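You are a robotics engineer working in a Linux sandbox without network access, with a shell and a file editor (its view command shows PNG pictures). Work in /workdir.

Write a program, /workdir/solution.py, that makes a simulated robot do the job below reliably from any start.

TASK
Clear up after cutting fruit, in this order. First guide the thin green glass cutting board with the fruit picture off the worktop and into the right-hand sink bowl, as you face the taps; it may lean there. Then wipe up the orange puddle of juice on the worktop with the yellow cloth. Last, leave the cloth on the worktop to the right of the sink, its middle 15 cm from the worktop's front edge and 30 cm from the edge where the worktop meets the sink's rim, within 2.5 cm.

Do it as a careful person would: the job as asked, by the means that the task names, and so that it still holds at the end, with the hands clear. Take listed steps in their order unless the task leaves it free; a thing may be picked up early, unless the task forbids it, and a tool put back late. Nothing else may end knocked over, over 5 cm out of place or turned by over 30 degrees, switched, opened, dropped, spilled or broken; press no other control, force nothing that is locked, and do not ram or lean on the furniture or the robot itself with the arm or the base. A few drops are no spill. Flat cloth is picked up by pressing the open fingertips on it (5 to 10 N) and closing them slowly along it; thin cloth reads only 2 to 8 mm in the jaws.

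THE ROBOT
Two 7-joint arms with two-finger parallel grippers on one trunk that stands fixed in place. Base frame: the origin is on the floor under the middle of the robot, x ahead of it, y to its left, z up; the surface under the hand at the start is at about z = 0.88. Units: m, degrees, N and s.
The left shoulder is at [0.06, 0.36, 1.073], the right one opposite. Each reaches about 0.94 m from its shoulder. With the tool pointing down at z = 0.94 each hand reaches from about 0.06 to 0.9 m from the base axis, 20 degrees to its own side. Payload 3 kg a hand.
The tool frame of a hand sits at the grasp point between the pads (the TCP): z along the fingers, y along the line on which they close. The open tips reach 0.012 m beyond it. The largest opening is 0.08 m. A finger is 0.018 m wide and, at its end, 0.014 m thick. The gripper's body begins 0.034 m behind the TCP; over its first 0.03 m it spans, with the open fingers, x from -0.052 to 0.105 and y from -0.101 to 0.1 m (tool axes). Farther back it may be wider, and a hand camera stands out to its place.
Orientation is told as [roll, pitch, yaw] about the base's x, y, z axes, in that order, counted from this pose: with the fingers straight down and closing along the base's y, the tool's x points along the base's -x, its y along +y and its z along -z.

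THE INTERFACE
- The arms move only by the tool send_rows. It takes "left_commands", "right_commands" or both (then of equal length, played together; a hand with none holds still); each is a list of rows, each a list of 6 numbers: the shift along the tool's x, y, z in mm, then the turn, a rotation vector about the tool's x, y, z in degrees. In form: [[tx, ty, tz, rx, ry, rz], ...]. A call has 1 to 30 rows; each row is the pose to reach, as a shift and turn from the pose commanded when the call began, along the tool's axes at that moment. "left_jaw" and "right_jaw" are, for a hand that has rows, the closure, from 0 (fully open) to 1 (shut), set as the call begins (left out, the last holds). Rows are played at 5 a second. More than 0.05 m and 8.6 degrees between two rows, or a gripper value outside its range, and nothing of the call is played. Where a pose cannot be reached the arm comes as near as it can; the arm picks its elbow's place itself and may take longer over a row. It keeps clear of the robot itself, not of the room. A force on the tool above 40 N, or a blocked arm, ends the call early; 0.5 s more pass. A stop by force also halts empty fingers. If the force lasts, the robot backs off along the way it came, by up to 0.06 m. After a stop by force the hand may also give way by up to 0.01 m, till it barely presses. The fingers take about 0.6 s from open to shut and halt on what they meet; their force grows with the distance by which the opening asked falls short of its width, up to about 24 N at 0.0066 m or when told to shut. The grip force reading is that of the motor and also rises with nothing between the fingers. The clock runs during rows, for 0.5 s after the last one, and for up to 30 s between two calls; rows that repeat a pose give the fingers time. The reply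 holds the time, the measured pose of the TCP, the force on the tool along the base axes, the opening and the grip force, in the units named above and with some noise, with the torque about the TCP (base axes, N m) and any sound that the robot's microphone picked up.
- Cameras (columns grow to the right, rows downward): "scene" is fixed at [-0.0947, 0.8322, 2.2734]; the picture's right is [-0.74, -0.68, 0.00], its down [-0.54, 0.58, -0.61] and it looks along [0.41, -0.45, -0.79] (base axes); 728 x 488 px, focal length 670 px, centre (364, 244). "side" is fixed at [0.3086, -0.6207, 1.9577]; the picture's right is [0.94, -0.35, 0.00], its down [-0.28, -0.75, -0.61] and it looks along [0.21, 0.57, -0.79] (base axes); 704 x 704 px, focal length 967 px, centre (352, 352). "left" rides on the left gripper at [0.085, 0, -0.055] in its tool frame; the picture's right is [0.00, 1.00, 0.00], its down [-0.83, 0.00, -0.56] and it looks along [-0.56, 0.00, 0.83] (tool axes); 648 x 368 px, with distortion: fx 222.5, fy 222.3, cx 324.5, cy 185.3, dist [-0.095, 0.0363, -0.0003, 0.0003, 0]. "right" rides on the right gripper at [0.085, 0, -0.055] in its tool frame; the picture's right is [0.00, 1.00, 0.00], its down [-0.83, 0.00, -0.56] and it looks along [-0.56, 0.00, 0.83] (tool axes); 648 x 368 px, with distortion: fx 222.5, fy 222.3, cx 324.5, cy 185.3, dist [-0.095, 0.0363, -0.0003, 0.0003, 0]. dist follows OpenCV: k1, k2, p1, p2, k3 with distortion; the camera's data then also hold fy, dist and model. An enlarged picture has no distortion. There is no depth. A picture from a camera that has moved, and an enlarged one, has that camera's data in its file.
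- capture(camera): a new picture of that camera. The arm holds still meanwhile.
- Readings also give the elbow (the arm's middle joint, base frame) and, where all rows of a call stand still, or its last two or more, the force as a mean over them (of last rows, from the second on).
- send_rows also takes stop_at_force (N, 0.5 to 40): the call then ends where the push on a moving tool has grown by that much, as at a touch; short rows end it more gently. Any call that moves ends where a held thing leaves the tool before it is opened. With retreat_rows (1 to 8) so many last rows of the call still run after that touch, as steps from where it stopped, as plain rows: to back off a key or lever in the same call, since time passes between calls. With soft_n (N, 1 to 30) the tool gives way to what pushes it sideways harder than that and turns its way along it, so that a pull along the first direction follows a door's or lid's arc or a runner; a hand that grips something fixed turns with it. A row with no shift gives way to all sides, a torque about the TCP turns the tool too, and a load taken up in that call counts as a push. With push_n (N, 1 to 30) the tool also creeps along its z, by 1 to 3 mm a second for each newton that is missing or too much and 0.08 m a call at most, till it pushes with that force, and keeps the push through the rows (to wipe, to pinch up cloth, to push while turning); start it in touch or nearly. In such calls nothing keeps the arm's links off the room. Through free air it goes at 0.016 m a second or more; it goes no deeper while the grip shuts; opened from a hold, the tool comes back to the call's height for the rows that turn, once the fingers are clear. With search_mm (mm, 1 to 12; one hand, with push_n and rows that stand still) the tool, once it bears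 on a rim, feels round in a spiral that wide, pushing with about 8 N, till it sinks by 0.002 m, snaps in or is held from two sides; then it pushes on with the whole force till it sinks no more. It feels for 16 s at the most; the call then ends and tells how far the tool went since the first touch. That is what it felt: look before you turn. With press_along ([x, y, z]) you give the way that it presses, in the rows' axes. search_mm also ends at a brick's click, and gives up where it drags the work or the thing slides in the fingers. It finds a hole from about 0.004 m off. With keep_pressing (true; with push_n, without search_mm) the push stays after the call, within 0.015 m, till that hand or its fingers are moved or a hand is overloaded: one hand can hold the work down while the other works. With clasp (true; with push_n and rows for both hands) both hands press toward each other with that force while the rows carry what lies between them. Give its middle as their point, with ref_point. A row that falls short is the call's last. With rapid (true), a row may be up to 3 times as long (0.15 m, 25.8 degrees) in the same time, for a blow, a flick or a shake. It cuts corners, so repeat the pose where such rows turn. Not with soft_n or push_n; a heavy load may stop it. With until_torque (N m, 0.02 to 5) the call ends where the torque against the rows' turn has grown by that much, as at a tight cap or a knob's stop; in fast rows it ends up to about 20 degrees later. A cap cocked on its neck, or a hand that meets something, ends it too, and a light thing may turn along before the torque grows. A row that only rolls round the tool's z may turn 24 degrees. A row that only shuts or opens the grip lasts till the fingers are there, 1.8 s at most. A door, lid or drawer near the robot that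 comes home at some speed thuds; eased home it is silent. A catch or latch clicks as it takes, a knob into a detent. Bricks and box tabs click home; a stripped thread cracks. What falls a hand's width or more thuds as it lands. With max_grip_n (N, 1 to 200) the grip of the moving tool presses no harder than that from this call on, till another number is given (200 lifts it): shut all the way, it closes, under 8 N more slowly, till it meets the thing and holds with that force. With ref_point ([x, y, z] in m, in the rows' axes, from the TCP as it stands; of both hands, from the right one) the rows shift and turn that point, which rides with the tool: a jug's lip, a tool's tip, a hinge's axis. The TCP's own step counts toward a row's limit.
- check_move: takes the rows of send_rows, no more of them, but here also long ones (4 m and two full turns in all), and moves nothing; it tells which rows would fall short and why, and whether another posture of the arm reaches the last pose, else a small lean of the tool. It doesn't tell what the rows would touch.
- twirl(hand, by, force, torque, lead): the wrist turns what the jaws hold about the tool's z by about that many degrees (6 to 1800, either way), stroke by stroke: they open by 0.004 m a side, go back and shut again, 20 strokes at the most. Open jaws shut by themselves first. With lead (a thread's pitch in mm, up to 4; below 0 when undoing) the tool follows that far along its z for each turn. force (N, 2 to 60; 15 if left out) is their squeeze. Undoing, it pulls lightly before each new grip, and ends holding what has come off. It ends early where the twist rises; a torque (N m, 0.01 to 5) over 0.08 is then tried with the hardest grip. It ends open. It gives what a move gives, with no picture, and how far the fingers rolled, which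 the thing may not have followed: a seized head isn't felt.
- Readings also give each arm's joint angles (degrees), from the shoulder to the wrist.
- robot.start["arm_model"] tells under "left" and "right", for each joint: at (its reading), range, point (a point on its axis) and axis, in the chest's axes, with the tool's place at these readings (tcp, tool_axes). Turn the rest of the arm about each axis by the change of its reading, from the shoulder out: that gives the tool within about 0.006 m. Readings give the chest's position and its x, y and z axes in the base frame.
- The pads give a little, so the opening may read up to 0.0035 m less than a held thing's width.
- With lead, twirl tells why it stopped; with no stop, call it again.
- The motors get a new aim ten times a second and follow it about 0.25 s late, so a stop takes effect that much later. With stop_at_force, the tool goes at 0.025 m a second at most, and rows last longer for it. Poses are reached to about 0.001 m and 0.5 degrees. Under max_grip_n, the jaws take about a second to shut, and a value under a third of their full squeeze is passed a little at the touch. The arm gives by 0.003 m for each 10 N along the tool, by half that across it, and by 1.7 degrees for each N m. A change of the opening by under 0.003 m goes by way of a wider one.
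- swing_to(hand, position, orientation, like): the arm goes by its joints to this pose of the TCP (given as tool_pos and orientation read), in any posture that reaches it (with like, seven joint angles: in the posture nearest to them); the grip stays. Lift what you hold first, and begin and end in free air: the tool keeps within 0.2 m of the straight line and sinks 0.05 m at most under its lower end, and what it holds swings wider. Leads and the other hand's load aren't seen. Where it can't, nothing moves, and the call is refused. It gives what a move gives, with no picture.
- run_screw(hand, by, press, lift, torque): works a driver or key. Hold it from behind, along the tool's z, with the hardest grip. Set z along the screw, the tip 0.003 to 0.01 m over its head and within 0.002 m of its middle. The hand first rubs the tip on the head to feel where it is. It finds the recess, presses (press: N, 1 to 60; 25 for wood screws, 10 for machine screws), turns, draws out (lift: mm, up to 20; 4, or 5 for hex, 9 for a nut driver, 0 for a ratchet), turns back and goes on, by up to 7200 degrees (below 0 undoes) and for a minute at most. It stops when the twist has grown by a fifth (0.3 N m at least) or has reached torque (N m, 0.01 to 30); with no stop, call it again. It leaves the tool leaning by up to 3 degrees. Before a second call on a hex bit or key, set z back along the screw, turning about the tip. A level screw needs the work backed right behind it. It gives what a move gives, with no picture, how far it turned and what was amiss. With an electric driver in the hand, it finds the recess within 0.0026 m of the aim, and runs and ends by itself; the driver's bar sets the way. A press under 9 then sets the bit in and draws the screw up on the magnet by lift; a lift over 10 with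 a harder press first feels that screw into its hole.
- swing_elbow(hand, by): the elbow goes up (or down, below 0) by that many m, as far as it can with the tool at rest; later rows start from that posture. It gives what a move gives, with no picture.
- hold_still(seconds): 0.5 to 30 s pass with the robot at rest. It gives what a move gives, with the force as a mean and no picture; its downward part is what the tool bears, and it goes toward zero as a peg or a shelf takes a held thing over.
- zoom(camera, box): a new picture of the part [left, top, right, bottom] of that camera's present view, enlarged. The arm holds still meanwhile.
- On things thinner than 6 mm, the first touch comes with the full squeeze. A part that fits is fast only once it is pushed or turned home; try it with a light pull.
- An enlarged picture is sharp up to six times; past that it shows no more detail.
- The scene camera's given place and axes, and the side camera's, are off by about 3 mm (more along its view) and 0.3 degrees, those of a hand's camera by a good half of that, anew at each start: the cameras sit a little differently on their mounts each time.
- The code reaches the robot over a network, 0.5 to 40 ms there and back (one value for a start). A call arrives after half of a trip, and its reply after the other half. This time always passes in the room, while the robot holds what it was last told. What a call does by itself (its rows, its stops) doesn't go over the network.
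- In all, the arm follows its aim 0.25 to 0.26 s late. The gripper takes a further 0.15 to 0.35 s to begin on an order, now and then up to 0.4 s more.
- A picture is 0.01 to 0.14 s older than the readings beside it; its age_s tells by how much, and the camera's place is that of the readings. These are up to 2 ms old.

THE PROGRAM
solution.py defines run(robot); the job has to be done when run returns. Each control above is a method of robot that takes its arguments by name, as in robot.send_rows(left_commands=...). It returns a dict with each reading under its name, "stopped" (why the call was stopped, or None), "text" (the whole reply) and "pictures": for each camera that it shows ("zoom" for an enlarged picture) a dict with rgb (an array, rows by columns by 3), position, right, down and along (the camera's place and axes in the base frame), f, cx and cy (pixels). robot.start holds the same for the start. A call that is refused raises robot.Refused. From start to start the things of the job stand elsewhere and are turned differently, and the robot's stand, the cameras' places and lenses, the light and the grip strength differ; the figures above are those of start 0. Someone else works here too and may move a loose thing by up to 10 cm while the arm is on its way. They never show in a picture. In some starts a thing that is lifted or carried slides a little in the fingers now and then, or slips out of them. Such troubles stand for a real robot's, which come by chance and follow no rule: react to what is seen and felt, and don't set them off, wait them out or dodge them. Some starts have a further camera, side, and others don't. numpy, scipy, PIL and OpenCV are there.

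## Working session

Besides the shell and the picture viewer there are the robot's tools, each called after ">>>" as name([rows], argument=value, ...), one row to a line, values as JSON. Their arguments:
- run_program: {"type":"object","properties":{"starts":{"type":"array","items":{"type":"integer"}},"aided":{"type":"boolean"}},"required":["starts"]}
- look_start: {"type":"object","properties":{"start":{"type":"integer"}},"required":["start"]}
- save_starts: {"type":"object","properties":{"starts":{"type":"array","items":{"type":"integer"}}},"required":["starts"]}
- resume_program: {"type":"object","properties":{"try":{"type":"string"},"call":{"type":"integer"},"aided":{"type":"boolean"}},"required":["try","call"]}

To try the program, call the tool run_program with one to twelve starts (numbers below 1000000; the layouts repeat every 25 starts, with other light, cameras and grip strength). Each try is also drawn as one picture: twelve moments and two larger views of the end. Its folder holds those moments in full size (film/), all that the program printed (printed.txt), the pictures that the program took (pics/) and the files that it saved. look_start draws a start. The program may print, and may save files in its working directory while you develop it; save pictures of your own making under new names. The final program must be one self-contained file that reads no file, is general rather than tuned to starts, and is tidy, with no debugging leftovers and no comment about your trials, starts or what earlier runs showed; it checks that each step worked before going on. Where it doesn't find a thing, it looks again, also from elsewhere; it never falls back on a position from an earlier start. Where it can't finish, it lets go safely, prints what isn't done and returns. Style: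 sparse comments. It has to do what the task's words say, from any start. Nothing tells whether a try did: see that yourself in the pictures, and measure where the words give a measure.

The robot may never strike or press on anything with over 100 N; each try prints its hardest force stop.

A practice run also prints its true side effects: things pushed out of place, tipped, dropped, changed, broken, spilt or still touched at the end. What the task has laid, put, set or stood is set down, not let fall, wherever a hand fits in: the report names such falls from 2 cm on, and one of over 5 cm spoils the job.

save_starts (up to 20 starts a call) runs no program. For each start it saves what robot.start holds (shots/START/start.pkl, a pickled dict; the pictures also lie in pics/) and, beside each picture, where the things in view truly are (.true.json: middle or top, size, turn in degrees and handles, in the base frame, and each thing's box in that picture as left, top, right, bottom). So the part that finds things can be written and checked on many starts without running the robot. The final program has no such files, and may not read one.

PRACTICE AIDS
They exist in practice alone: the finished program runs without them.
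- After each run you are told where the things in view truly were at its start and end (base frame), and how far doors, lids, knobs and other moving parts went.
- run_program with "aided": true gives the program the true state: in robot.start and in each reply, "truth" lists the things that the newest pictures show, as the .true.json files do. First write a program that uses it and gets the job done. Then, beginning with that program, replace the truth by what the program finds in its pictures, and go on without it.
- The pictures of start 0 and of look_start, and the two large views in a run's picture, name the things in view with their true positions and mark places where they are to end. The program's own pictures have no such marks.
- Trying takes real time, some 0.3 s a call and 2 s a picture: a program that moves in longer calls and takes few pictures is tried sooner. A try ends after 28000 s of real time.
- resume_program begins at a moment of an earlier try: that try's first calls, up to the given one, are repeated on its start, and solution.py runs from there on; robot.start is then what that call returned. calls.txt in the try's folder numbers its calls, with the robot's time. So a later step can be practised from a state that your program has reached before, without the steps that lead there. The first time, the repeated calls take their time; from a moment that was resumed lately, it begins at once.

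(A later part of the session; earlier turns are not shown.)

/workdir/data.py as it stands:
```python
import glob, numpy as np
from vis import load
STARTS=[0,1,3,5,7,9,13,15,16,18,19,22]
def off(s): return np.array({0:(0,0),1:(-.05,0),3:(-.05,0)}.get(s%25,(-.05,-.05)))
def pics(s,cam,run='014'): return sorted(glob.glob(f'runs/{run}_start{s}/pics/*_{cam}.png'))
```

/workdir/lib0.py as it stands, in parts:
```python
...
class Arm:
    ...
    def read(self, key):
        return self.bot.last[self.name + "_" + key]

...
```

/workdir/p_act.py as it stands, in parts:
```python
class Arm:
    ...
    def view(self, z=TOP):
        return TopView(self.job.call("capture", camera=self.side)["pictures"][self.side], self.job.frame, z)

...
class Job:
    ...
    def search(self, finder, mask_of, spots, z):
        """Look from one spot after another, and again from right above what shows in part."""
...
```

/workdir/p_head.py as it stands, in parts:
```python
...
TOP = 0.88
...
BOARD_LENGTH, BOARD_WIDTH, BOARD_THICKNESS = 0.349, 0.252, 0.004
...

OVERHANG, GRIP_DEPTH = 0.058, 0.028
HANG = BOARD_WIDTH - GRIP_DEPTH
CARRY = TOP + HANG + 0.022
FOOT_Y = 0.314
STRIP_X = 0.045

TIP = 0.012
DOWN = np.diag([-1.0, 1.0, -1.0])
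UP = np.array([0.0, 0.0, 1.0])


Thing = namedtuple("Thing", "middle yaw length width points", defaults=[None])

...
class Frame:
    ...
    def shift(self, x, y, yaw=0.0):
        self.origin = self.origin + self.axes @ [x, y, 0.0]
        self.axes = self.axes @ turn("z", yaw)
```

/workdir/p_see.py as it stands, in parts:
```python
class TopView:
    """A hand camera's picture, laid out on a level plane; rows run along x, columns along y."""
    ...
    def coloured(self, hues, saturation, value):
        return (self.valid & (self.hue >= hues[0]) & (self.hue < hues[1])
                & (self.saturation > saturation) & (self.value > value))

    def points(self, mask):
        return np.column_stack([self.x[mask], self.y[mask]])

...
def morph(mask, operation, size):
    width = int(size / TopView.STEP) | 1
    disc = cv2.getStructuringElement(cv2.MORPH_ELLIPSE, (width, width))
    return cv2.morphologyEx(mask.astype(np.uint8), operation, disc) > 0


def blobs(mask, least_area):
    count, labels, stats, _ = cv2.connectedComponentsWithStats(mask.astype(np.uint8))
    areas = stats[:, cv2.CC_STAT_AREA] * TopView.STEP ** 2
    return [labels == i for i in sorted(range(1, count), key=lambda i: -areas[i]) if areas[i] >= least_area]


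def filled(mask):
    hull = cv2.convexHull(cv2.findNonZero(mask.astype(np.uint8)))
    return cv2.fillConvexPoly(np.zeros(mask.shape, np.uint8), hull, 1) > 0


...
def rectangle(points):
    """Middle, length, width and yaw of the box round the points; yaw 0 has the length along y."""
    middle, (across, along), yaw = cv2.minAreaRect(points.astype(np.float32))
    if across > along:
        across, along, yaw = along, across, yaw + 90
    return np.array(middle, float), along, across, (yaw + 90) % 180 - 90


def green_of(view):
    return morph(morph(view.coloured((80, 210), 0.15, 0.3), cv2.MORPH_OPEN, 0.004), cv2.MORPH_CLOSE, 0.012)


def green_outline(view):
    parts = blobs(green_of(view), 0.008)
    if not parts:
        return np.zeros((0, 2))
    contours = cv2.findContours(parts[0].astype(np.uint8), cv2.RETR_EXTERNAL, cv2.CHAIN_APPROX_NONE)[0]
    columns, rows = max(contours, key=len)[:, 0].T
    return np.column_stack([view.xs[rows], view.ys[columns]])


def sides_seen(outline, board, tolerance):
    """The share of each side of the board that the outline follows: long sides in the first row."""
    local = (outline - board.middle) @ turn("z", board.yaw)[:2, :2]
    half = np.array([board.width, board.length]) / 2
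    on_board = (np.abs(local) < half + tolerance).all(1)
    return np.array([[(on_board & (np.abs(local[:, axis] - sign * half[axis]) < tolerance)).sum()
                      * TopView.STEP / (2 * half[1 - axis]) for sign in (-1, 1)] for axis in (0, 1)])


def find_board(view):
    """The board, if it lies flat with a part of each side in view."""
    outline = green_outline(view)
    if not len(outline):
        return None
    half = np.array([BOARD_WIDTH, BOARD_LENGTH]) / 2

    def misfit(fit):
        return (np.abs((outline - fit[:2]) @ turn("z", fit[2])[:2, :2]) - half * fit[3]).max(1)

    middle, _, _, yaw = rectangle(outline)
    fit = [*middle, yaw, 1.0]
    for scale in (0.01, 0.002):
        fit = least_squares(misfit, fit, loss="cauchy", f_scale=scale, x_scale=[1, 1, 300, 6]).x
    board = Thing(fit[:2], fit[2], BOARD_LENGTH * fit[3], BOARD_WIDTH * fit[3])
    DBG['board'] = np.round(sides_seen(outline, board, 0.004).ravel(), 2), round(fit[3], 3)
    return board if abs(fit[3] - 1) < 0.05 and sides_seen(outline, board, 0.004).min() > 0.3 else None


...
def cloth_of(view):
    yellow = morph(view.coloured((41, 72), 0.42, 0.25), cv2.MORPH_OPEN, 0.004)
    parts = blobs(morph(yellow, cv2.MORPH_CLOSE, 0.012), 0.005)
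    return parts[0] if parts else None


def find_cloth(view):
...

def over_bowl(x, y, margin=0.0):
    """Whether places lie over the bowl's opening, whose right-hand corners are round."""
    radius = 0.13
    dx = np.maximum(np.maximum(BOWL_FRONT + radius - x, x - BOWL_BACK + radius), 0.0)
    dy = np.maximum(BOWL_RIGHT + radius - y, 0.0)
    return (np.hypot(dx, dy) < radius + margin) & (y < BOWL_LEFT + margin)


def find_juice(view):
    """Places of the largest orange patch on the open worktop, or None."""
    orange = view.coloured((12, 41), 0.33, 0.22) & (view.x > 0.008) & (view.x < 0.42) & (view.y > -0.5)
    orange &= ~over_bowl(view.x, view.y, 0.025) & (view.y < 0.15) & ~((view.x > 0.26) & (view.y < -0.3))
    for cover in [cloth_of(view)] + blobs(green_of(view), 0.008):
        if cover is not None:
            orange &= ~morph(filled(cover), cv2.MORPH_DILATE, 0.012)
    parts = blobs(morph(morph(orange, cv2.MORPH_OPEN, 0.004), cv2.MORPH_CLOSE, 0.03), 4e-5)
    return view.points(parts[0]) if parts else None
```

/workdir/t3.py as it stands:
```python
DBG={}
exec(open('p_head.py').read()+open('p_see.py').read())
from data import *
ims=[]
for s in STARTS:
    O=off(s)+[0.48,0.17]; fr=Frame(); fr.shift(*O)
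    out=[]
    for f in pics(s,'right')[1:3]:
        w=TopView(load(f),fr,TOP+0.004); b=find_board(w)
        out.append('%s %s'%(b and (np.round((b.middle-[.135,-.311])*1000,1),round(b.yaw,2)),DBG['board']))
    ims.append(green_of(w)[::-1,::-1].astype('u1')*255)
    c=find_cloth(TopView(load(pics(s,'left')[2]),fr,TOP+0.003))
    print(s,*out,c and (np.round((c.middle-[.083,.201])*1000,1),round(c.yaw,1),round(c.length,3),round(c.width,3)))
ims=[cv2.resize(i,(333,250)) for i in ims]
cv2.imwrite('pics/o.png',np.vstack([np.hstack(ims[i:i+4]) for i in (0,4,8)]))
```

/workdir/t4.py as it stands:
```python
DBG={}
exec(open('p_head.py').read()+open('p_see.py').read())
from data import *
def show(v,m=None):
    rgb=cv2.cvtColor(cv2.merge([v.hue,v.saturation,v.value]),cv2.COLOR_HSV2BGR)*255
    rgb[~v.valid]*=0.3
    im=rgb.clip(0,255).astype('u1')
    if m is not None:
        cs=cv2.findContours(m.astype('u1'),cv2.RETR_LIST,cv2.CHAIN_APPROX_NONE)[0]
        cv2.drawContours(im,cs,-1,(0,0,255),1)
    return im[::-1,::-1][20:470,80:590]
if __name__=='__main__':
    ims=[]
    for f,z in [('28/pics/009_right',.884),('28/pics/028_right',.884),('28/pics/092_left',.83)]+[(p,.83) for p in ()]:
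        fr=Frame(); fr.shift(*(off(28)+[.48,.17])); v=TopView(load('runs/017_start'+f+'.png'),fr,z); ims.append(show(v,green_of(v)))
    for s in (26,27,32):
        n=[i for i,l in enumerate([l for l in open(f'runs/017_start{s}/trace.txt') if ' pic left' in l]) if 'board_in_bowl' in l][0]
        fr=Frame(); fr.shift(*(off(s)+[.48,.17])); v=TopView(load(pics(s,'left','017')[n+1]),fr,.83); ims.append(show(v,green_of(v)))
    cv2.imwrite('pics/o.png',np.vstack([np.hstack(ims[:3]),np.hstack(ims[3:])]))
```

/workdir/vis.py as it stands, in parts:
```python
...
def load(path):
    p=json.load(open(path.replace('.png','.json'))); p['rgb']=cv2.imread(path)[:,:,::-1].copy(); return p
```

View /workdir/runs/017_start28/film.png

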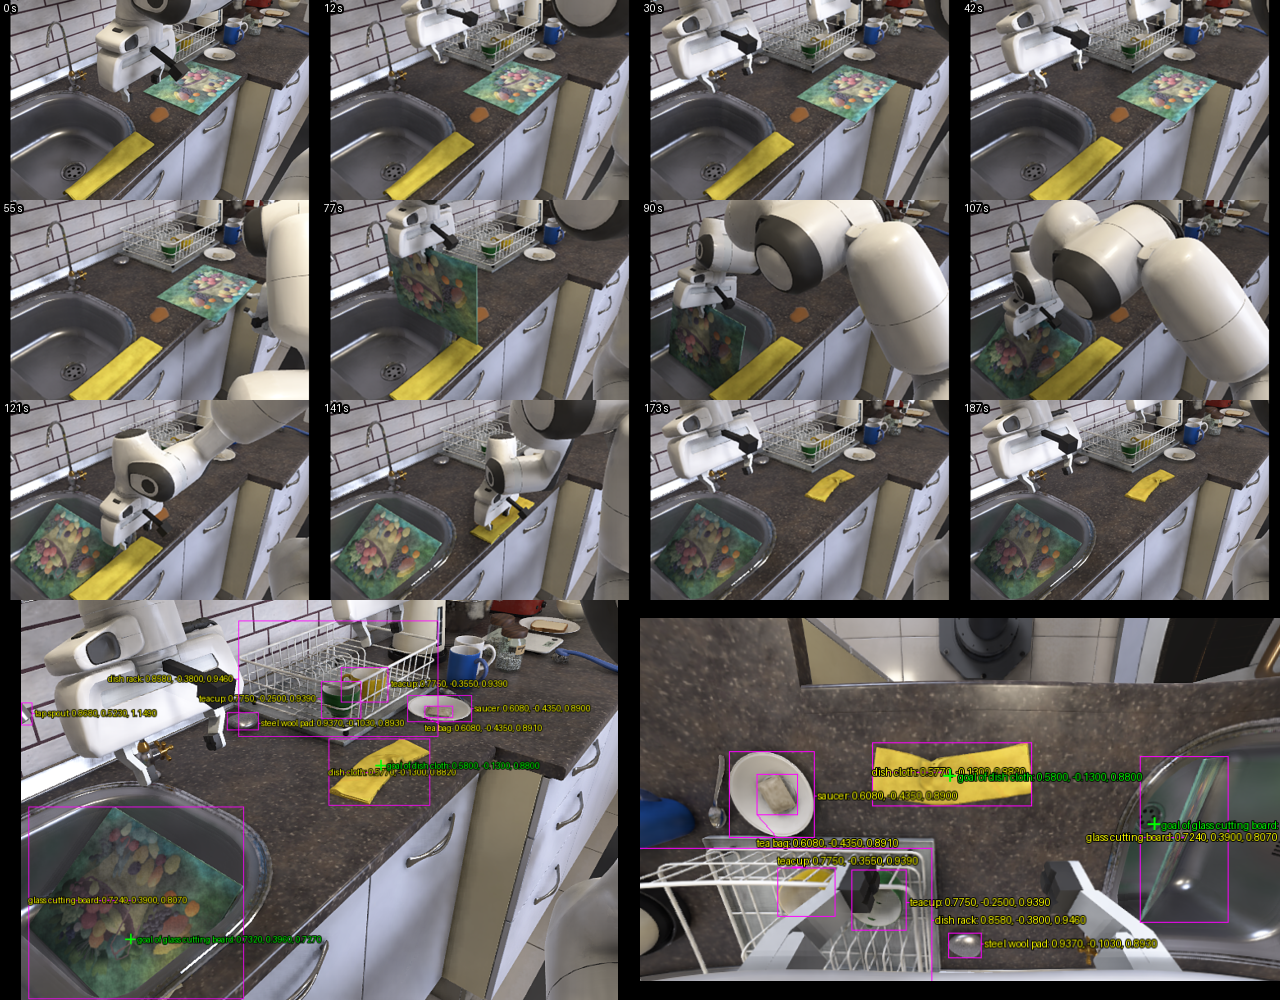

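```bash
cd /workdir && python3 - <<'E'
s=open('p_see.py').read()
old=s[s.index('def green_of(view):'):s.index('def sides_seen(')]
new='''def green_of(view):
    """The largest green patch off the bowl, with the pieces that glare or the fruit picture part from it."""
    green = morph(morph(view.coloured((80, 210), 0.15, 0.3), cv2.MORPH_OPEN, 0.004), cv2.MORPH_CLOSE, 0.012)
    parts = blobs(green & ~over_bowl(view.x, view.y, 0.03), 2e-4)
    if not parts or parts[0].sum() * view.STEP ** 2 < 0.006:
        return None
    patch = parts[0]
    for part in parts[1:]:
        _, length, width, _ = rectangle(view.points(patch | part))
        if length < BOARD_LENGTH + 0.006 and width < BOARD_WIDTH + 0.006:
            patch = patch | part
    return patch


def green_outline(view):
    patch = green_of(view)
    if patch is None:
        return np.zeros((0, 2))
    contours = cv2.findContours(patch.astype(np.uint8), cv2.RETR_EXTERNAL, cv2.CHAIN_APPROX_NONE)[0]
    columns, rows = np.vstack(contours)[:, 0].T
    outer = ~morph(filled(patch), cv2.MORPH_ERODE, 0.02)[rows, columns]
    return np.column_stack([view.xs[rows], view.ys[columns]])[outer]


'''
s=s.replace(old,new)
s=s.replace('''"""The board, if it lies flat with a part of each side in view."""''','''"""The board, if it lies flat with three of its sides in view."""''')
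s=s.replace('''    return board if abs(fit[3] - 1) < 0.05 and sides_seen(outline, board, 0.004).min() > 0.3 else None''','''    return board if abs(fit[3] - 1) < 0.04 and (sides_seen(outline, board, 0.004) > 0.3).sum() >= 3 else None''')
s=s.replace("for cover in [cloth_of(view)] + blobs(green_of(view), 0.008):","for cover in (cloth_of(view), green_of(view)):")
open('p_see.py','w').write(s)
E
cat > t5.py <<'E'
# board finder over all traced runs: pictures taken in locate_board / board_unmoved
DBG={}
exec(open('p_head.py').read()+open('p_see.py').read())
from data import *
import re,sys,time
def shots(run,who):
    L=open(run+'/trace.txt').read().split('\n'); out=[]; n={'left':0,'right':0}
    fr=Frame()
    for l in L:
        if l.startswith('FRAME'):
            v=[float(x) for x in re.findall(r'-?\d+\.?\d*(?:e-?\d+)?',l)]; fr.shift(v[0],v[1],v[3])
        m=re.match(r'(\d+) pic (\w+) (\S+)',l)
        if m:
            n[m[2]]+=1
            if re.search(who,m[3]): out.append((int(m[1]),m[3],sorted(glob.glob(f'{run}/pics/*_{m[2]}.png'))[n[m[2]]]))
    return fr,out
if __name__=='__main__':
  for run in sorted(glob.glob(sys.argv[1])):
    fr,o=shots(run,'locate_board')
    for n,w,f in o:
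        v=TopView(load(f),fr,TOP+.004); t=time.time(); b=find_board(v)
        print(run[5:],n,b and (np.round(b.middle,4),round(b.yaw,2)),DBG['board'],round(time.time()-t,2))
    fr,o=shots(run,'^pull_board|^grip_board')
    for (n,w,f),x in zip(o,(.135,.069)):
        v=TopView(load(f),fr,TOP+.004)
        print('    ',w[:10],np.round(sides_seen(green_outline(v),Thing(np.array([x,-.311]),0,.344,.248),.011).ravel(),2))
E
python3 t5.py 'runs/017*'; python3 t3.py 2>&1 | cut -c1-230 | head -14
```

```text
017_start25 11 (array([ 0.1347, -0.3119]), np.float64(0.4)) (array([0.99, 1.01, 1.01, 0.99]), np.float64(1.007)) 0.05
017_start25 22 (array([ 0.0753, -0.3125]), np.float64(0.09)) (array([0.83, 1.01, 1.  , 1.01]), np.float64(1.004)) 0.05
     pull_board [0.91 0.78 0.   1.1 ]
     grip_board [1.04 1.07 1.13 0.12]
017_start26 8 (array([ 0.1312, -0.3124]), np.float64(-0.65)) (array([1., 1., 1., 1.]), np.float64(0.993)) 0.04
017_start26 19 (array([ 0.0713, -0.3139]), np.float64(-0.04)) (array([0.84, 1.01, 1.  , 1.  ]), np.float64(0.99)) 0.05
     pull_board [0.94 0.65 0.   1.11]
     grip_board [1.05 1.06 1.13 0.11]
017_start27 10 (array([ 0.1372, -0.3117]), np.float64(0.0)) (array([1.  , 1.01, 1.01, 1.  ]), np.float64(0.998)) 0.04
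017_start27 21 (array([ 0.0696, -0.312 ]), np.float64(-1.0)) (array([0.82, 1.01, 1.  , 1.02]), np.float64(0.991)) 0.04
     pull_board [0.89 0.75 0.   1.1 ]
     grip_board [1.05 1.05 1.13 0.1 ]
017_start28 8 (array([ 0.1351, -0.3109]), np.float64(-0.25)) (array([0.82, 1.01, 0.86, 1.  ]), np.float64(0.987)) 0.05
017_start28 11 (array([ 0.1354, -0.3108]), np.float64(-0.16)) (array([0.85, 1.01, 0.86, 1.  ]), np.float64(0.986)) 0.05
017_start28 22 (array([ 0.0693, -0.3126]), np.float64(-0.15)) (array([0.73, 1.  , 0.79, 1.  ]), np.float64(0.984)) 0.06
017_start28 24 (array([ 0.0694, -0.3129]), np.float64(-0.12)) (array([0.62, 1.01, 0.74, 1.  ]), np.float64(0.984)) 0.05
017_start28 26 (array([ 0.0695, -0.3127]), np.float64(-0.3)) (array([0.57, 1.01, 0.66, 0.94]), np.float64(0.985)) 0.05
017_start28 29 (array([ 0.0688, -0.3113]), np.float64(-0.19)) (array([0.88, 1.  , 0.82, 0.91]), np.float64(0.984)) 0.05
     pull_board [0.91 0.73 0.   1.1 ]
     grip_board [1.12 1.04 1.26 0.12]
017_start29 8 (array([ 0.1354, -0.3097]), np.float64(-0.27)) (array([1.  , 1.01, 1.01, 1.01]), np.float64(0.992)) 0.05
017_start29 19 (array([ 0.0755, -0.3071]), np.float64(-1.87)) (array([0.87, 1.  , 1.  , 1.  ]), np.float64(0.989)) 0.05
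     pull_board [0.91 0.75 0.   1.1 ]
     grip_board [0.95 0.82 1.08 0.08]
017_start30 9 (array([ 0.136 , -0.3117]), np.float64(0.1)) (array([0.99, 0.44, 1.01, 1.  ]), np.float64(0.999)) 0.05
017_start30 20 (array([ 0.0701, -0.3101]), np.float64(0.07)) (array([0.86, 1.01, 0.99, 1.01]), np.float64(0.994)) 0.05
     pull_board [0.89 0.67 0.   1.09]
     grip_board [1.05 1.05 1.11 0.11]
017_start31 9 (array([ 0.1365, -0.3093]), np.float64(0.06)) (array([1.  , 1.01, 1.  , 1.01]), np.float64(0.989)) 0.05
017_start31 20 (array([ 0.0759, -0.3095]), np.float64(0.43)) (array([0.86, 1.01, 1.  , 1.01]), np.float64(0.985)) 0.04
     pull_board [0.89 0.74 0.   1.1 ]
     grip_board [1.01 1.06 1.08 0.11]
017_start32 8 (array([ 0.1375, -0.3139]), np.float64(0.01)) (array([0.91, 1.01, 1.  , 1.01]), np.float64(1.001)) 0.05
017_start32 19 (array([ 0.0704, -0.3131]), np.float64(-0.23)) (array([0.62, 1.01, 1.  , 1.01]), np.float64(0.992)) 0.05
     pull_board [0.92 0.74 0.   1.07]
     grip_board [1.05 1.06 1.12 0.11]
0 (array([-5.1, -1.3]), np.float64(-0.07)) (array([1.  , 0.66, 0.69, 0.69]), np.float64(0.989)) (array([-3.2, -1. ]), np.float64(0.16)) (array([1.  , 1.01, 1.01, 1.01]), np.float64(0.988)) (array([-1.1, -1.7]), -1.7, 0.282, 0.086)
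1 (array([-6.1, -0.3]), np.float64(-0.14)) (array([1.  , 0.59, 0.9 , 1.01]), np.float64(0.985)) (array([-4.5, -1.6]), np.float64(-0.04)) (array([1.  , 1.01, 1.01, 1.01]), np.float64(0.989)) (array([ 0.9, -3. ]), -1.5, 0.281, 0.086
3 (array([ 0.6, -2.2]), np.float64(-0.06)) (array([1.  , 0.41, 0.87, 0.88]), np.float64(0.997)) (array([ 1.5, -2.8]), np.float64(0.04)) (array([1.  , 0.84, 1.01, 1.01]), np.float64(0.998)) (array([ 0.6, -6.4]), -1.5, 0.277, 0.083)
5 (array([-3.9, -2.2]), np.float64(-0.12)) (array([1.01, 0.65, 0.91, 0.91]), np.float64(0.991)) (array([-2.9, -1.4]), np.float64(-0.05)) (array([1.  , 1.02, 1.01, 1.01]), np.float64(0.992)) (array([-0.2, -1.9]), -1.5, 0.283, 0.086
7 (array([-0.4, -3.1]), np.float64(-0.31)) (array([0.99, 0.61, 0.89, 0.87]), np.float64(0.999)) (array([ 0.8, -3.7]), np.float64(-0.27)) (array([1.  , 0.8 , 1.01, 1.  ]), np.float64(0.999)) (array([  1.1, -10.8]), -1.5, 0.276, 0.0
9 (array([-0.1,  3.2]), np.float64(-0.01)) (array([0.99, 0.58, 0.89, 0.99]), np.float64(0.982)) (array([0.6, 0.9]), np.float64(0.02)) (array([1.  , 1.  , 1.01, 1.  ]), np.float64(0.981)) (array([ 0.6, -6.4]), -1.4, 0.279, 0.086)
13 (array([-3.3,  0.3]), np.float64(-0.01)) (array([1.01, 0.39, 0.89, 0.9 ]), np.float64(0.992)) (array([-1.5,  1.3]), np.float64(0.11)) (array([1.01, 0.76, 1.02, 1.  ]), np.float64(0.993)) (array([-1.3, -6. ]), -1.4, 0.279, 0.083
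15 (array([ 0.7, -0.5]), np.float64(0.06)) (array([1.  , 0.64, 0.87, 0.87]), np.float64(1.002)) (array([ 1.1, -0.3]), np.float64(0.01)) (array([1.  , 1.01, 1.01, 1.  ]), np.float64(1.002)) (array([ 1.4, -4.2]), -1.6, 0.279, 0.085)
16 (array([-0.7,  0.5]), np.float64(-0.1)) (array([1.  , 0.6 , 0.87, 0.88]), np.float64(0.996)) (array([ 0.5, -0.2]), np.float64(-0.01)) (array([1.  , 0.78, 1.  , 1.  ]), np.float64(0.999)) (array([ 1.6, -2.3]), -1.5, 0.28, 0.086)
18 (array([1.5, 0.1]), np.float64(-0.05)) (array([1.  , 0.65, 0.86, 0.88]), np.float64(0.993)) (array([ 1.8, -0.5]), np.float64(0.07)) (array([0.99, 1.01, 1.01, 1.  ]), np.float64(0.991)) (array([ 0.9, -4.8]), 0.0, 0.282, 0.085)
19 (array([-5. , -1.2]), np.float64(0.17)) (array([1.  , 0.41, 0.88, 0.89]), np.float64(0.994)) (array([-3.9, -1.1]), np.float64(0.08)) (array([1.  , 0.69, 1.01, 1.  ]), np.float64(0.997)) (array([-0.3, -4.5]), -1.5, 0.279, 0.084)
22 (array([2.4, 0.2]), np.float64(-0.19)) (array([1.  , 0.65, 0.87, 0.87]), np.float64(0.988)) (array([2.9, 0.5]), np.float64(0.0)) (array([1.  , 1.  , 1.  , 1.01]), np.float64(0.986)) (array([ 0.1, -4.6]), -1.4, 0.283, 0.086)
```

```bash
cd /workdir && for s in 25 26 27 29 30 31 32; do echo $s $(grep FRAME runs/017_start$s/trace.txt); grep 'lean_board' runs/017_start$s/trace.txt | head -8 | sed 's/<put_board_in_sink//; s/<lean_board//' | cut -c1-130; done; cat runs/017_start32/printed.txt
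```

```text
25 FRAME [0.4825 0.1705 0. ] -0.17
50 83 l go [0.3021, 0.1748, 0.9646] [19.4, -0.2, -0.4] [0.1, 0.2, -9.4] [-0.28, 0.02, -0.02] 0.0038 43.9 
51 85 l feel [0.3019, 0.1751, 0.9419] [20.0, -0.3, 0.2] [0.1, 0.0, -8.0] [-0.27, 0.0, 0.03] 0.0038 43.7 STOP
52 87 l lean_board [0.3015, 0.1673, 0.9221] [31.9, 0.3, -0.1] [-2.3, -1.3, -6.9] [-0.26, 0.1, 0.19] 0.0038 43.9 
53 88 l feel [0.3018, 0.1755, 0.922] [31.9, 0.1, -0.0] [-2.0, 0.6, -8.2] [-0.26, -0.03, 0.14] 0.0038 44.3 STOP
54 90 l feel [0.3015, 0.1853, 0.9222] [31.9, 0.1, -0.0] [-2.1, 0.2, -8.1] [-0.29, -0.06, 0.16] 0.0038 43.8 STOP
55 91 l feel [0.3019, 0.1915, 0.9221] [31.9, 0.2, 0.1] [-0.1, 0.3, -7.5] [-0.28, -0.01, 0.05] 0.0038 43.9 STOP
56 92 l feel [0.3013, 0.1935, 0.9225] [31.6, 0.4, -0.2] [-1.5, -0.7, -6.1] [-0.34, 0.01, 0.05] 0.0038 44.6 STOP
57 94 l go [0.3023, 0.1965, 0.9252] [32.1, -0.2, -0.2] [1.0, -1.9, -2.5] [0.0, -0.03, -0.02] 0.02 0.9 
26 FRAME [0.4319 0.1677 0. ] 0.52
47 76 l go [0.3026, 0.1751, 0.9647] [19.7, 0.1, -0.5] [0.3, -0.2, -8.2] [-0.31, -0.03, 0.0] 0.004 35.9 
48 78 l feel [0.3022, 0.1747, 0.9428] [20.2, 0.3, -0.5] [0.6, -0.2, -8.2] [-0.27, -0.04, 0.0] 0.004 36.4 STOP
49 80 l lean_board [0.3028, 0.1685, 0.9233] [31.9, -0.5, -0.0] [2.6, -1.1, -7.0] [-0.28, -0.11, -0.19] 0.004 36.3 
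50 82 l feel [0.3029, 0.188, 0.9227] [31.9, -0.5, -0.1] [2.6, -0.4, -7.4] [-0.27, -0.14, -0.27] 0.004 36.1 
51 83 l feel [0.3026, 0.2045, 0.923] [31.9, -0.6, -0.1] [3.2, -0.4, -5.1] [-0.21, -0.1, -0.21] 0.004 36.2 
52 84 l feel [0.3026, 0.2046, 0.923] [31.9, -0.6, -0.1] [3.7, -0.5, -5.1] [-0.24, -0.15, -0.24] 0.004 35.4 
53 86 l go [0.3014, 0.2079, 0.9243] [32.0, 0.6, 0.3] [-0.7, -2.2, -1.1] [0.02, 0.01, -0.03] 0.0201 1.1 
54 86 l go [0.3027, 0.209, 0.926] [30.5, -0.3, 0.3] [-0.7, -2.0, -2.5] [0.08, 0.01, -0.05] 0.0504 1.2 
27 FRAME [0.429 0.1203 0. ] -0.06
49 78 l go [0.3021, 0.1744, 0.9646] [20.0, -0.2, 0.2] [0.0, -0.7, -8.0] [-0.28, 0.01, -0.01] 0.0042 25.8 
50 80 l feel [0.3024, 0.1734, 0.9408] [20.0, -0.3, 0.1] [1.0, 0.4, -8.6] [-0.21, -0.01, -0.06] 0.0042 25.8 STOP
51 82 l lean_board [0.3026, 0.1668, 0.921] [31.8, -0.1, -0.1] [2.0, -0.2, -6.5] [-0.26, -0.08, -0.19] 0.0042 26.1 
52 84 l feel [0.3028, 0.1866, 0.9205] [31.8, -0.1, -0.1] [1.6, -2.0, -3.4] [-0.12, -0.07, -0.16] 0.0042 25.9 
53 85 l feel [0.3017, 0.1979, 0.9212] [31.9, 0.0, -0.1] [-0.2, -0.1, -5.3] [-0.09, -0.01, -0.23] 0.0042 26.2 STOP
54 86 l feel [0.3017, 0.1995, 0.9219] [31.8, 0.0, -0.0] [0.4, 0.0, -6.1] [-0.15, -0.09, -0.13] 0.0042 25.9 STOP
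55 87 l go [0.3017, 0.2019, 0.9236] [31.9, 0.1, -0.0] [1.0, -1.8, -2.3] [0.07, 0.02, 0.02] 0.0203 1.3 
56 88 l go [0.3023, 0.2023, 0.9275] [30.2, 0.1, -0.1] [-0.2, -2.2, -2.8] [0.07, 0.04, -0.04] 0.0507 1.5 
29 FRAME [0.4309 0.1199 0. ] 0.06
47 76 l go [0.3011, 0.1754, 0.9643] [19.6, 0.0, -0.4] [-0.2, 0.2, -8.7] [-0.27, 0.03, 0.02] 0.0038 31.2 
48 78 l feel [0.3008, 0.1766, 0.9414] [20.0, 0.1, -0.3] [-0.2, 0.1, -7.0] [-0.2, 0.09, 0.08] 0.0038 31.2 STOP
49 80 l lean_board [0.3015, 0.1683, 0.9216] [32.0, 0.0, 0.1] [-1.3, 0.6, -7.6] [-0.2, 0.03, 0.24] 0.0038 31.8 
50 81 l feel [0.3003, 0.1888, 0.9207] [31.9, -0.1, 0.1] [-1.3, 0.2, -6.6] [-0.23, 0.06, 0.19] 0.0038 30.7 
51 82 l feel [0.301, 0.1921, 0.922] [31.7, 0.1, 0.0] [-1.9, -1.1, -8.5] [-0.35, 0.05, 0.1] 0.0038 31.1 STOP
52 83 l feel [0.3001, 0.1922, 0.9211] [31.7, -0.1, -0.1] [-2.5, -0.5, -6.1] [-0.32, -0.03, 0.12] 0.0038 31.2 STOP
53 85 l go [0.3014, 0.1953, 0.9247] [32.3, 0.1, 0.1] [0.6, -0.8, -2.6] [0.0, 0.01, 0.02] 0.0203 0.6 
54 86 l go [0.3002, 0.1959, 0.9249] [30.0, -0.1, -0.4] [-0.0, -1.1, -2.4] [0.09, 0.03, -0.01] 0.0509 1.3 
30 FRAME [0.4322 0.1216 0. ] -0.11
48 82 l go [0.3019, 0.1759, 0.9645] [19.8, -0.4, -0.2] [-0.5, -0.3, -8.3] [-0.25, 0.03, 0.04] 0.0039 23.5 
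49 84 l feel [0.3015, 0.1752, 0.9438] [19.8, -0.3, -0.2] [-1.0, 0.4, -8.5] [-0.29, 0.01, 0.02] 0.0039 22.9 STOP
50 86 l lean_board [0.3009, 0.1685, 0.9228] [32.1, 0.3, -0.2] [-1.7, -0.6, -6.7] [-0.32, 0.1, 0.13] 0.0039 22.8 
51 88 l feel [0.3014, 0.1885, 0.9226] [32.1, 0.3, 0.0] [-1.4, -0.1, -6.6] [-0.28, 0.16, 0.2] 0.0039 23.5 
52 89 l feel [0.301, 0.1916, 0.9233] [32.0, 0.3, -0.2] [-1.3, 0.1, -7.4] [-0.42, 0.06, 0.08] 0.0039 23.3 STOP
53 90 l feel [0.3007, 0.1931, 0.9237] [31.9, 0.2, -0.3] [-0.8, -0.4, -6.9] [-0.35, 0.07, 0.0] 0.004 22.8 STOP
54 91 l go [0.301, 0.1969, 0.925] [32.3, -0.4, 0.2] [-1.1, -2.7, -1.2] [0.0, 0.01, -0.04] 0.0206 1.2 
55 92 l go [0.3011, 0.198, 0.9242] [30.2, 0.2, 0.0] [0.1, -0.7, -3.1] [0.07, 0.03, 0.0] 0.0502 1.2 
31 FRAME [0.4299 0.1201 0. ] -0.0
48 78 l go [0.3018, 0.1754, 0.9653] [19.9, 0.0, -0.4] [0.3, 0.1, -7.4] [-0.27, 0.07, 0.05] 0.0038 30.2 
49 81 l feel [0.3012, 0.1755, 0.9416] [20.1, 0.1, -0.3] [-1.0, -0.4, -8.1] [-0.25, 0.02, 0.04] 0.0038 30.1 STOP
50 82 l lean_board [0.3009, 0.1691, 0.9217] [31.8, -0.2, 0.1] [-2.6, -0.9, -6.9] [-0.26, 0.05, 0.18] 0.0038 29.9 
51 84 l feel [0.3013, 0.1886, 0.9214] [31.8, -0.1, 0.2] [-2.2, 0.2, -6.2] [-0.25, 0.09, 0.19] 0.0038 30.1 
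52 85 l feel [0.3009, 0.192, 0.922] [31.7, 0.0, 0.0] [-0.7, -0.3, -7.7] [-0.34, 0.06, 0.16] 0.0038 29.6 STOP
53 86 l feel [0.3007, 0.1938, 0.9225] [31.8, -0.3, 0.0] [-0.8, -0.2, -7.8] [-0.34, 0.0, 0.14] 0.0038 29.7 STOP
54 87 l go [0.3017, 0.1958, 0.9248] [32.2, -0.2, 0.1] [-1.5, -2.9, -1.8] [-0.03, -0.02, 0.0] 0.0204 0.9 
55 88 l go [0.3006, 0.1976, 0.9264] [30.2, 0.1, -0.1] [-1.2, -1.0, -2.9] [0.02, -0.01, -0.07] 0.0511 1.0 
32 FRAME [0.4258 0.1212 0. ] -0.06
47 76 l go [0.3021, 0.1726, 0.9653] [19.4, 0.1, -0.4] [0.5, 0.1, -9.1] [-0.26, -0.03, 0.03] 0.004 38.3 
48 78 l feel [0.3029, 0.1727, 0.9498] [19.6, 0.0, -0.6] [0.0, -0.2, -7.1] [-0.25, 0.01, -0.02] 0.004 37.8 STOP
49 80 l lean_board [0.303, 0.1647, 0.9282] [32.2, -0.3, -0.4] [4.1, -0.6, -5.7] [-0.23, -0.1, -0.3] 0.0038 38.4 
50 81 l feel [0.3031, 0.1852, 0.9286] [32.1, -0.3, -0.2] [2.7, -0.4, -6.0] [-0.28, -0.16, -0.25] 0.0038 37.9 
51 82 l feel [0.3025, 0.2, 0.9282] [32.2, -0.4, -0.4] [3.5, -1.3, -6.0] [-0.19, -0.15, -0.34] 0.0038 37.7 
52 83 l feel [0.3035, 0.2011, 0.928] [32.2, -0.2, -0.2] [4.3, -1.6, -5.0] [-0.22, -0.17, -0.3] 0.0038 38.0 
53 84 l go [0.3019, 0.2069, 0.9251] [32.1, 0.1, 0.6] [-0.5, -2.6, 0.0] [0.01, -0.01, -0.04] 0.0203 1.2 
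54 85 l go [0.3028, 0.2089, 0.924] [29.9, 0.2, -0.2] [0.0, -2.4, -1.7] [-0.02, 0.02, -0.02] 0.0507 1.7 
Done.
```

```bash
cd /workdir && cat > t6.py <<'E'
exec(open('t5.py').read().split("if __name__")[0])
from t4 import show
ims=[]
for s in (25,26,28,30):
    run=f'runs/017_start{s}'
    fr,o=shots(run,'hold_cloth|locate_cloth')
    c=None
    for n,w,f in o:
        v=TopView(load(f),fr,TOP+.003)
        if 'locate' in w: c=find_cloth(v); continue
        exp=np.zeros(v.x.shape,bool); idx=np.round((c.points-[v.xs[0],v.ys[0]])/v.STEP).astype(int)
        ok=(idx>=0).all(1)&(idx<exp.shape).all(1); exp[idx[ok,0],idx[ok,1]]=True
        exp=morph(exp,cv2.MORPH_CLOSE,.004)
        y=v.coloured((30,75),.3,.12)
        near=v.valid&morph(exp,cv2.MORPH_DILATE,0.06)
        print(s,n,round((y&exp).sum()/(exp&v.valid).sum(),2),round((y&exp).sum()/(y&near).sum(),2))
        ims.append(show(v,exp)[120:380,100:420])
cv2.imwrite('pics/o.png',np.vstack([np.hstack(ims[i:i+4]) for i in range(0,len(ims)//4*4,4)]))
E
python3 t6.py
```

```text
25 29 0.96 0.93
25 77 1.0 0.87
25 86 0.98 0.9
25 98 0.96 0.93
26 26 0.92 0.88
26 73 0.99 0.93
26 83 0.95 0.9
26 95 0.93 0.91
28 36 0.98 0.96
28 83 1.0 0.89
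28 93 0.98 0.96
28 105 0.97 0.96
30 27 0.96 0.94
30 74 1.0 0.9
30 84 0.97 0.91
30 97 0.96 0.96
30 106 0.96 0.92
```

View /workdir/pics/o.png

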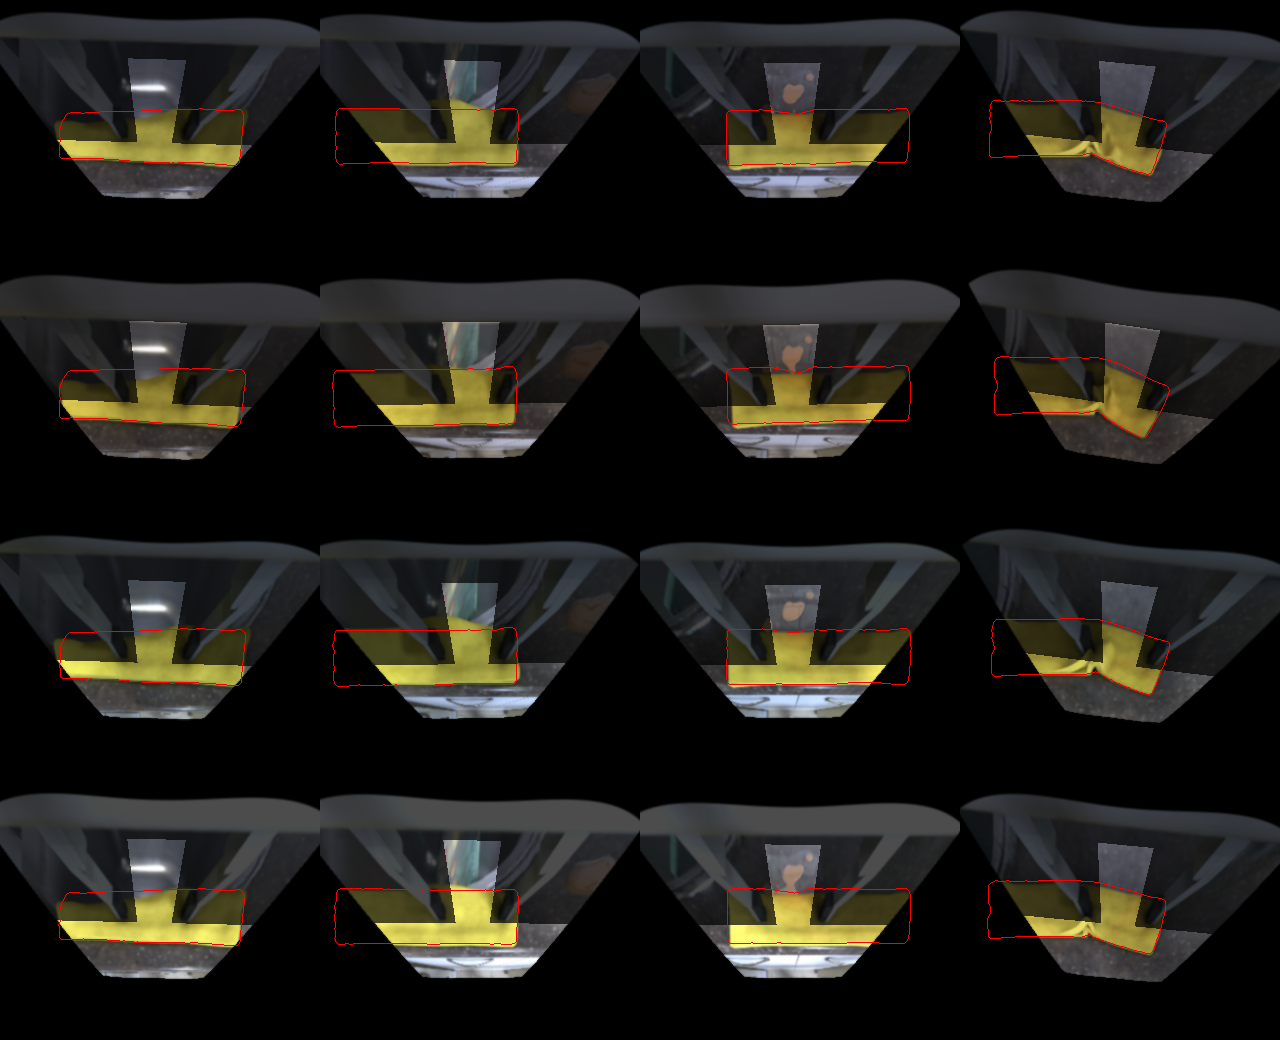

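```bash
cd /workdir && cat > t7.py <<'E'
exec(open('t5.py').read().split("if __name__")[0])
from t4 import show
ims=[]
for s in (25,28,30):
    run=f'runs/017_start{s}'
    fr,o=shots(run,'hold_cloth|locate_cloth|locate_juice')
    k=[i for i,x in enumerate(o) if 'juice' in x[1]][0]
    for n,w,f in [o[k],o[k+3],o[k+4],o[k+5]]:
        v=TopView(load(f),fr,TOP)
        rgb=cv2.cvtColor(cv2.merge([v.hue,v.saturation,v.value]),cv2.COLOR_HSV2BGR)*255
        i0=np.searchsorted(v.xs,-0.02); j0=np.searchsorted(v.ys,-0.25)
        im=rgb[i0:i0+170,j0:j0+213].clip(0,255).astype('u1')[::-1,::-1]
        im=cv2.resize(im,(320,255)); cv2.putText(im,f'{s} {n}',(3,14),0,.5,(0,0,255),1); ims.append(im)
cv2.imwrite('pics/o.png',np.vstack([np.hstack(ims[i:i+4]) for i in range(0,len(ims),4)]))
E
python3 t7.py; grep -n -i "spill\|juice\|puddle" runs/017_start28/calls.txt runs/017_start28/printed.txt | head; python3 - <<'E'
import json,glob
f=sorted(glob.glob('/workdir/shots/0/pics/*left*.true.json')+glob.glob('/workdir/shots/0/*/*scene*.true.json'))
for g in f[:2]:
    d=json.load(open(g)); print(g,[ (t if not isinstance(t,dict) else t.get('name')) for t in (d if isinstance(d,list) else d.get('things',d))])
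E
```

```text
/workdir/shots/0/pics/000_left.true.json ['glass cutting board', 'right sink bowl', 'dish cloth', 'sink side worktop', 'teacup', 'teacup', 'tea bag', 'saucer', 'tap spout', 'tap lever', 'dish rack', 'drip tray', 'tap heat dial', 'steel wool pad', 'teaspoon', 'sponge']
/workdir/shots/0/pics/000_scene.true.json ['glass cutting board', 'right sink bowl', 'dish cloth', 'sink side worktop', 'teacup', 'teacup', 'tea bag', 'saucer', 'tap spout', 'tap lever', 'dish rack', 'drip tray', 'tap heat dial', 'steel wool pad', 'teaspoon', 'sponge']
```

View /workdir/pics/o.png

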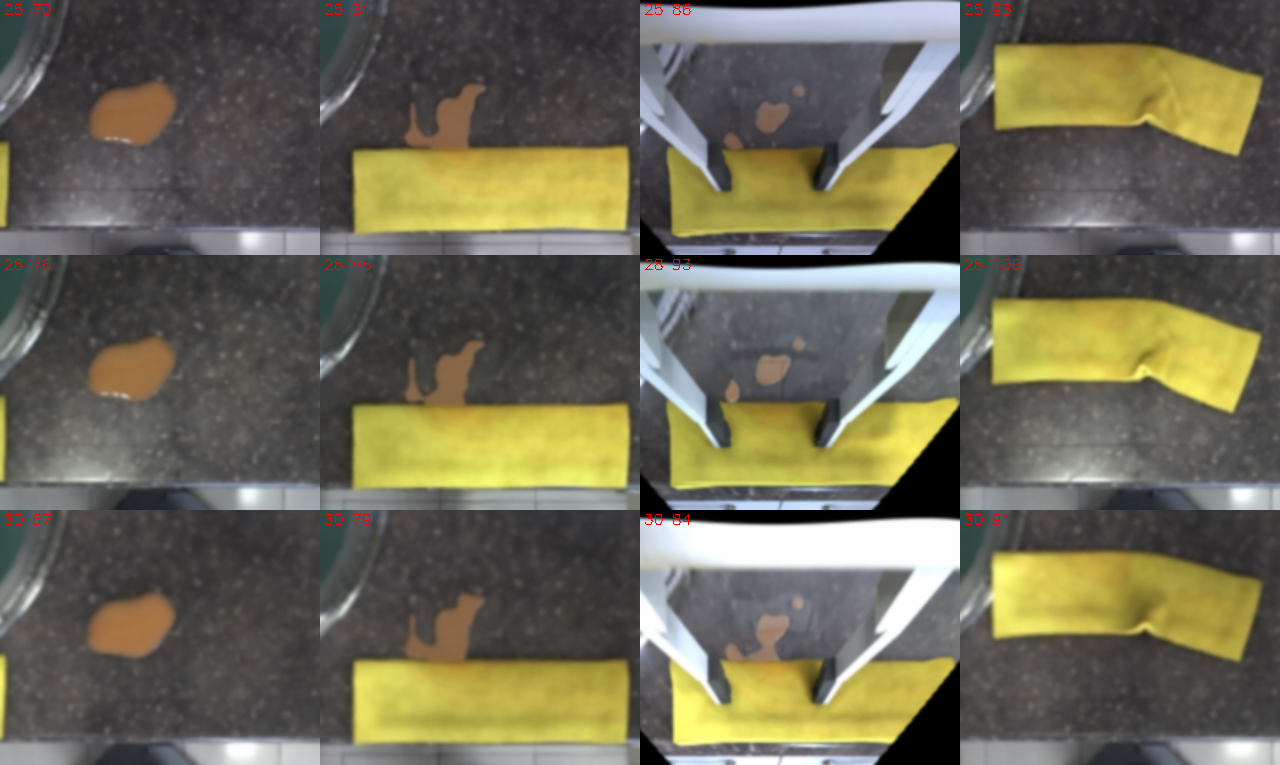

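```bash
cd /workdir && cp p_act.py p_act_v1.py && python3 - <<'E'
s=open('p_head.py').read()
s=s.replace("STRIP_X = 0.045","STRIP_X = 0.034")
s=s.replace("OVERHANG, GRIP_DEPTH = 0.058, 0.028\n","OVERHANG, GRIP_DEPTH = 0.058, 0.028\nGRIP_RANGE = (-0.32, -0.20)\n")
s=s.replace("TIP = 0.012\n","")
s=s.replace("UP = np.array([0.0, 0.0, 1.0])\n\n\nThing","\nThing")
open('p_head.py','w').write(s)

s=open('p_see.py').read()
s=s.replace('''def over_bowl(x, y, margin=0.0):''','''def cloth_unmoved(view, cloth):
    rows, columns = np.round((cloth.points - [view.xs[0], view.ys[0]]) / view.STEP).astype(int).T
    expected = np.zeros_like(view.valid)
    expected[rows.clip(0, len(view.xs) - 1), columns.clip(0, len(view.ys) - 1)] = True
    expected = morph(expected, cv2.MORPH_CLOSE, 0.004)
    yellow = view.coloured((30, 75), 0.3, 0.12) & morph(expected, cv2.MORPH_DILATE, 0.06)
    DBG['held'] = (yellow & expected).sum() / max((yellow | expected & view.valid).sum(), 1)
    return (yellow & expected).sum() > 0.68 * (yellow | expected & view.valid).sum()


def over_bowl(x, y, margin=0.0):''')
s=s.replace('''def find_juice(view):''','''def green_in_bowl(view):
    green = morph(view.coloured((80, 210), 0.22, 0.12), cv2.MORPH_OPEN, 0.008)
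    DBG['inbowl'] = (green & over_bowl(view.x, view.y)).sum() * view.STEP ** 2
    return (green & over_bowl(view.x, view.y)).sum() * view.STEP ** 2 > 0.008


def find_juice(view):''')
open('p_see.py','w').write(s)
E
cat > t8.py <<'E'
exec(open('t5.py').read().split("if __name__")[0])
from t4 import show
ims=[]
for s in range(25,33):
    run=f'runs/017_start{s}'
    fr,o=shots(run,'board_in_bowl|locate_cloth')
    out=[]
    for n,w,f in [o[0]]+[x for x in o if 'board_in' in x[1]]:
        v=TopView(load(f),fr,TOP-.05); green_in_bowl(v); out.append(round(DBG['inbowl'],4))
    ims.append(cv2.resize(show(v,morph(v.coloured((80, 210), 0.22, 0.12), cv2.MORPH_OPEN, 0.008)&over_bowl(v.x,v.y)),(320,282)))
    print(s,out)
cv2.imwrite('pics/o.png',np.vstack([np.hstack(ims[i:i+4]) for i in range(0,len(ims),4)]))
E
python3 t8.py
```

```text
25 [np.float64(0.0), np.float64(0.0388)]
26 [np.float64(0.0), np.float64(0.0208)]
27 [np.float64(0.0), np.float64(0.0274)]
28 [np.float64(0.0), np.float64(0.0401)]
29 [np.float64(0.0), np.float64(0.0263)]
30 [np.float64(0.0), np.float64(0.0307)]
31 [np.float64(0.0), np.float64(0.0244)]
32 [np.float64(0.0), np.float64(0.0181)]
```

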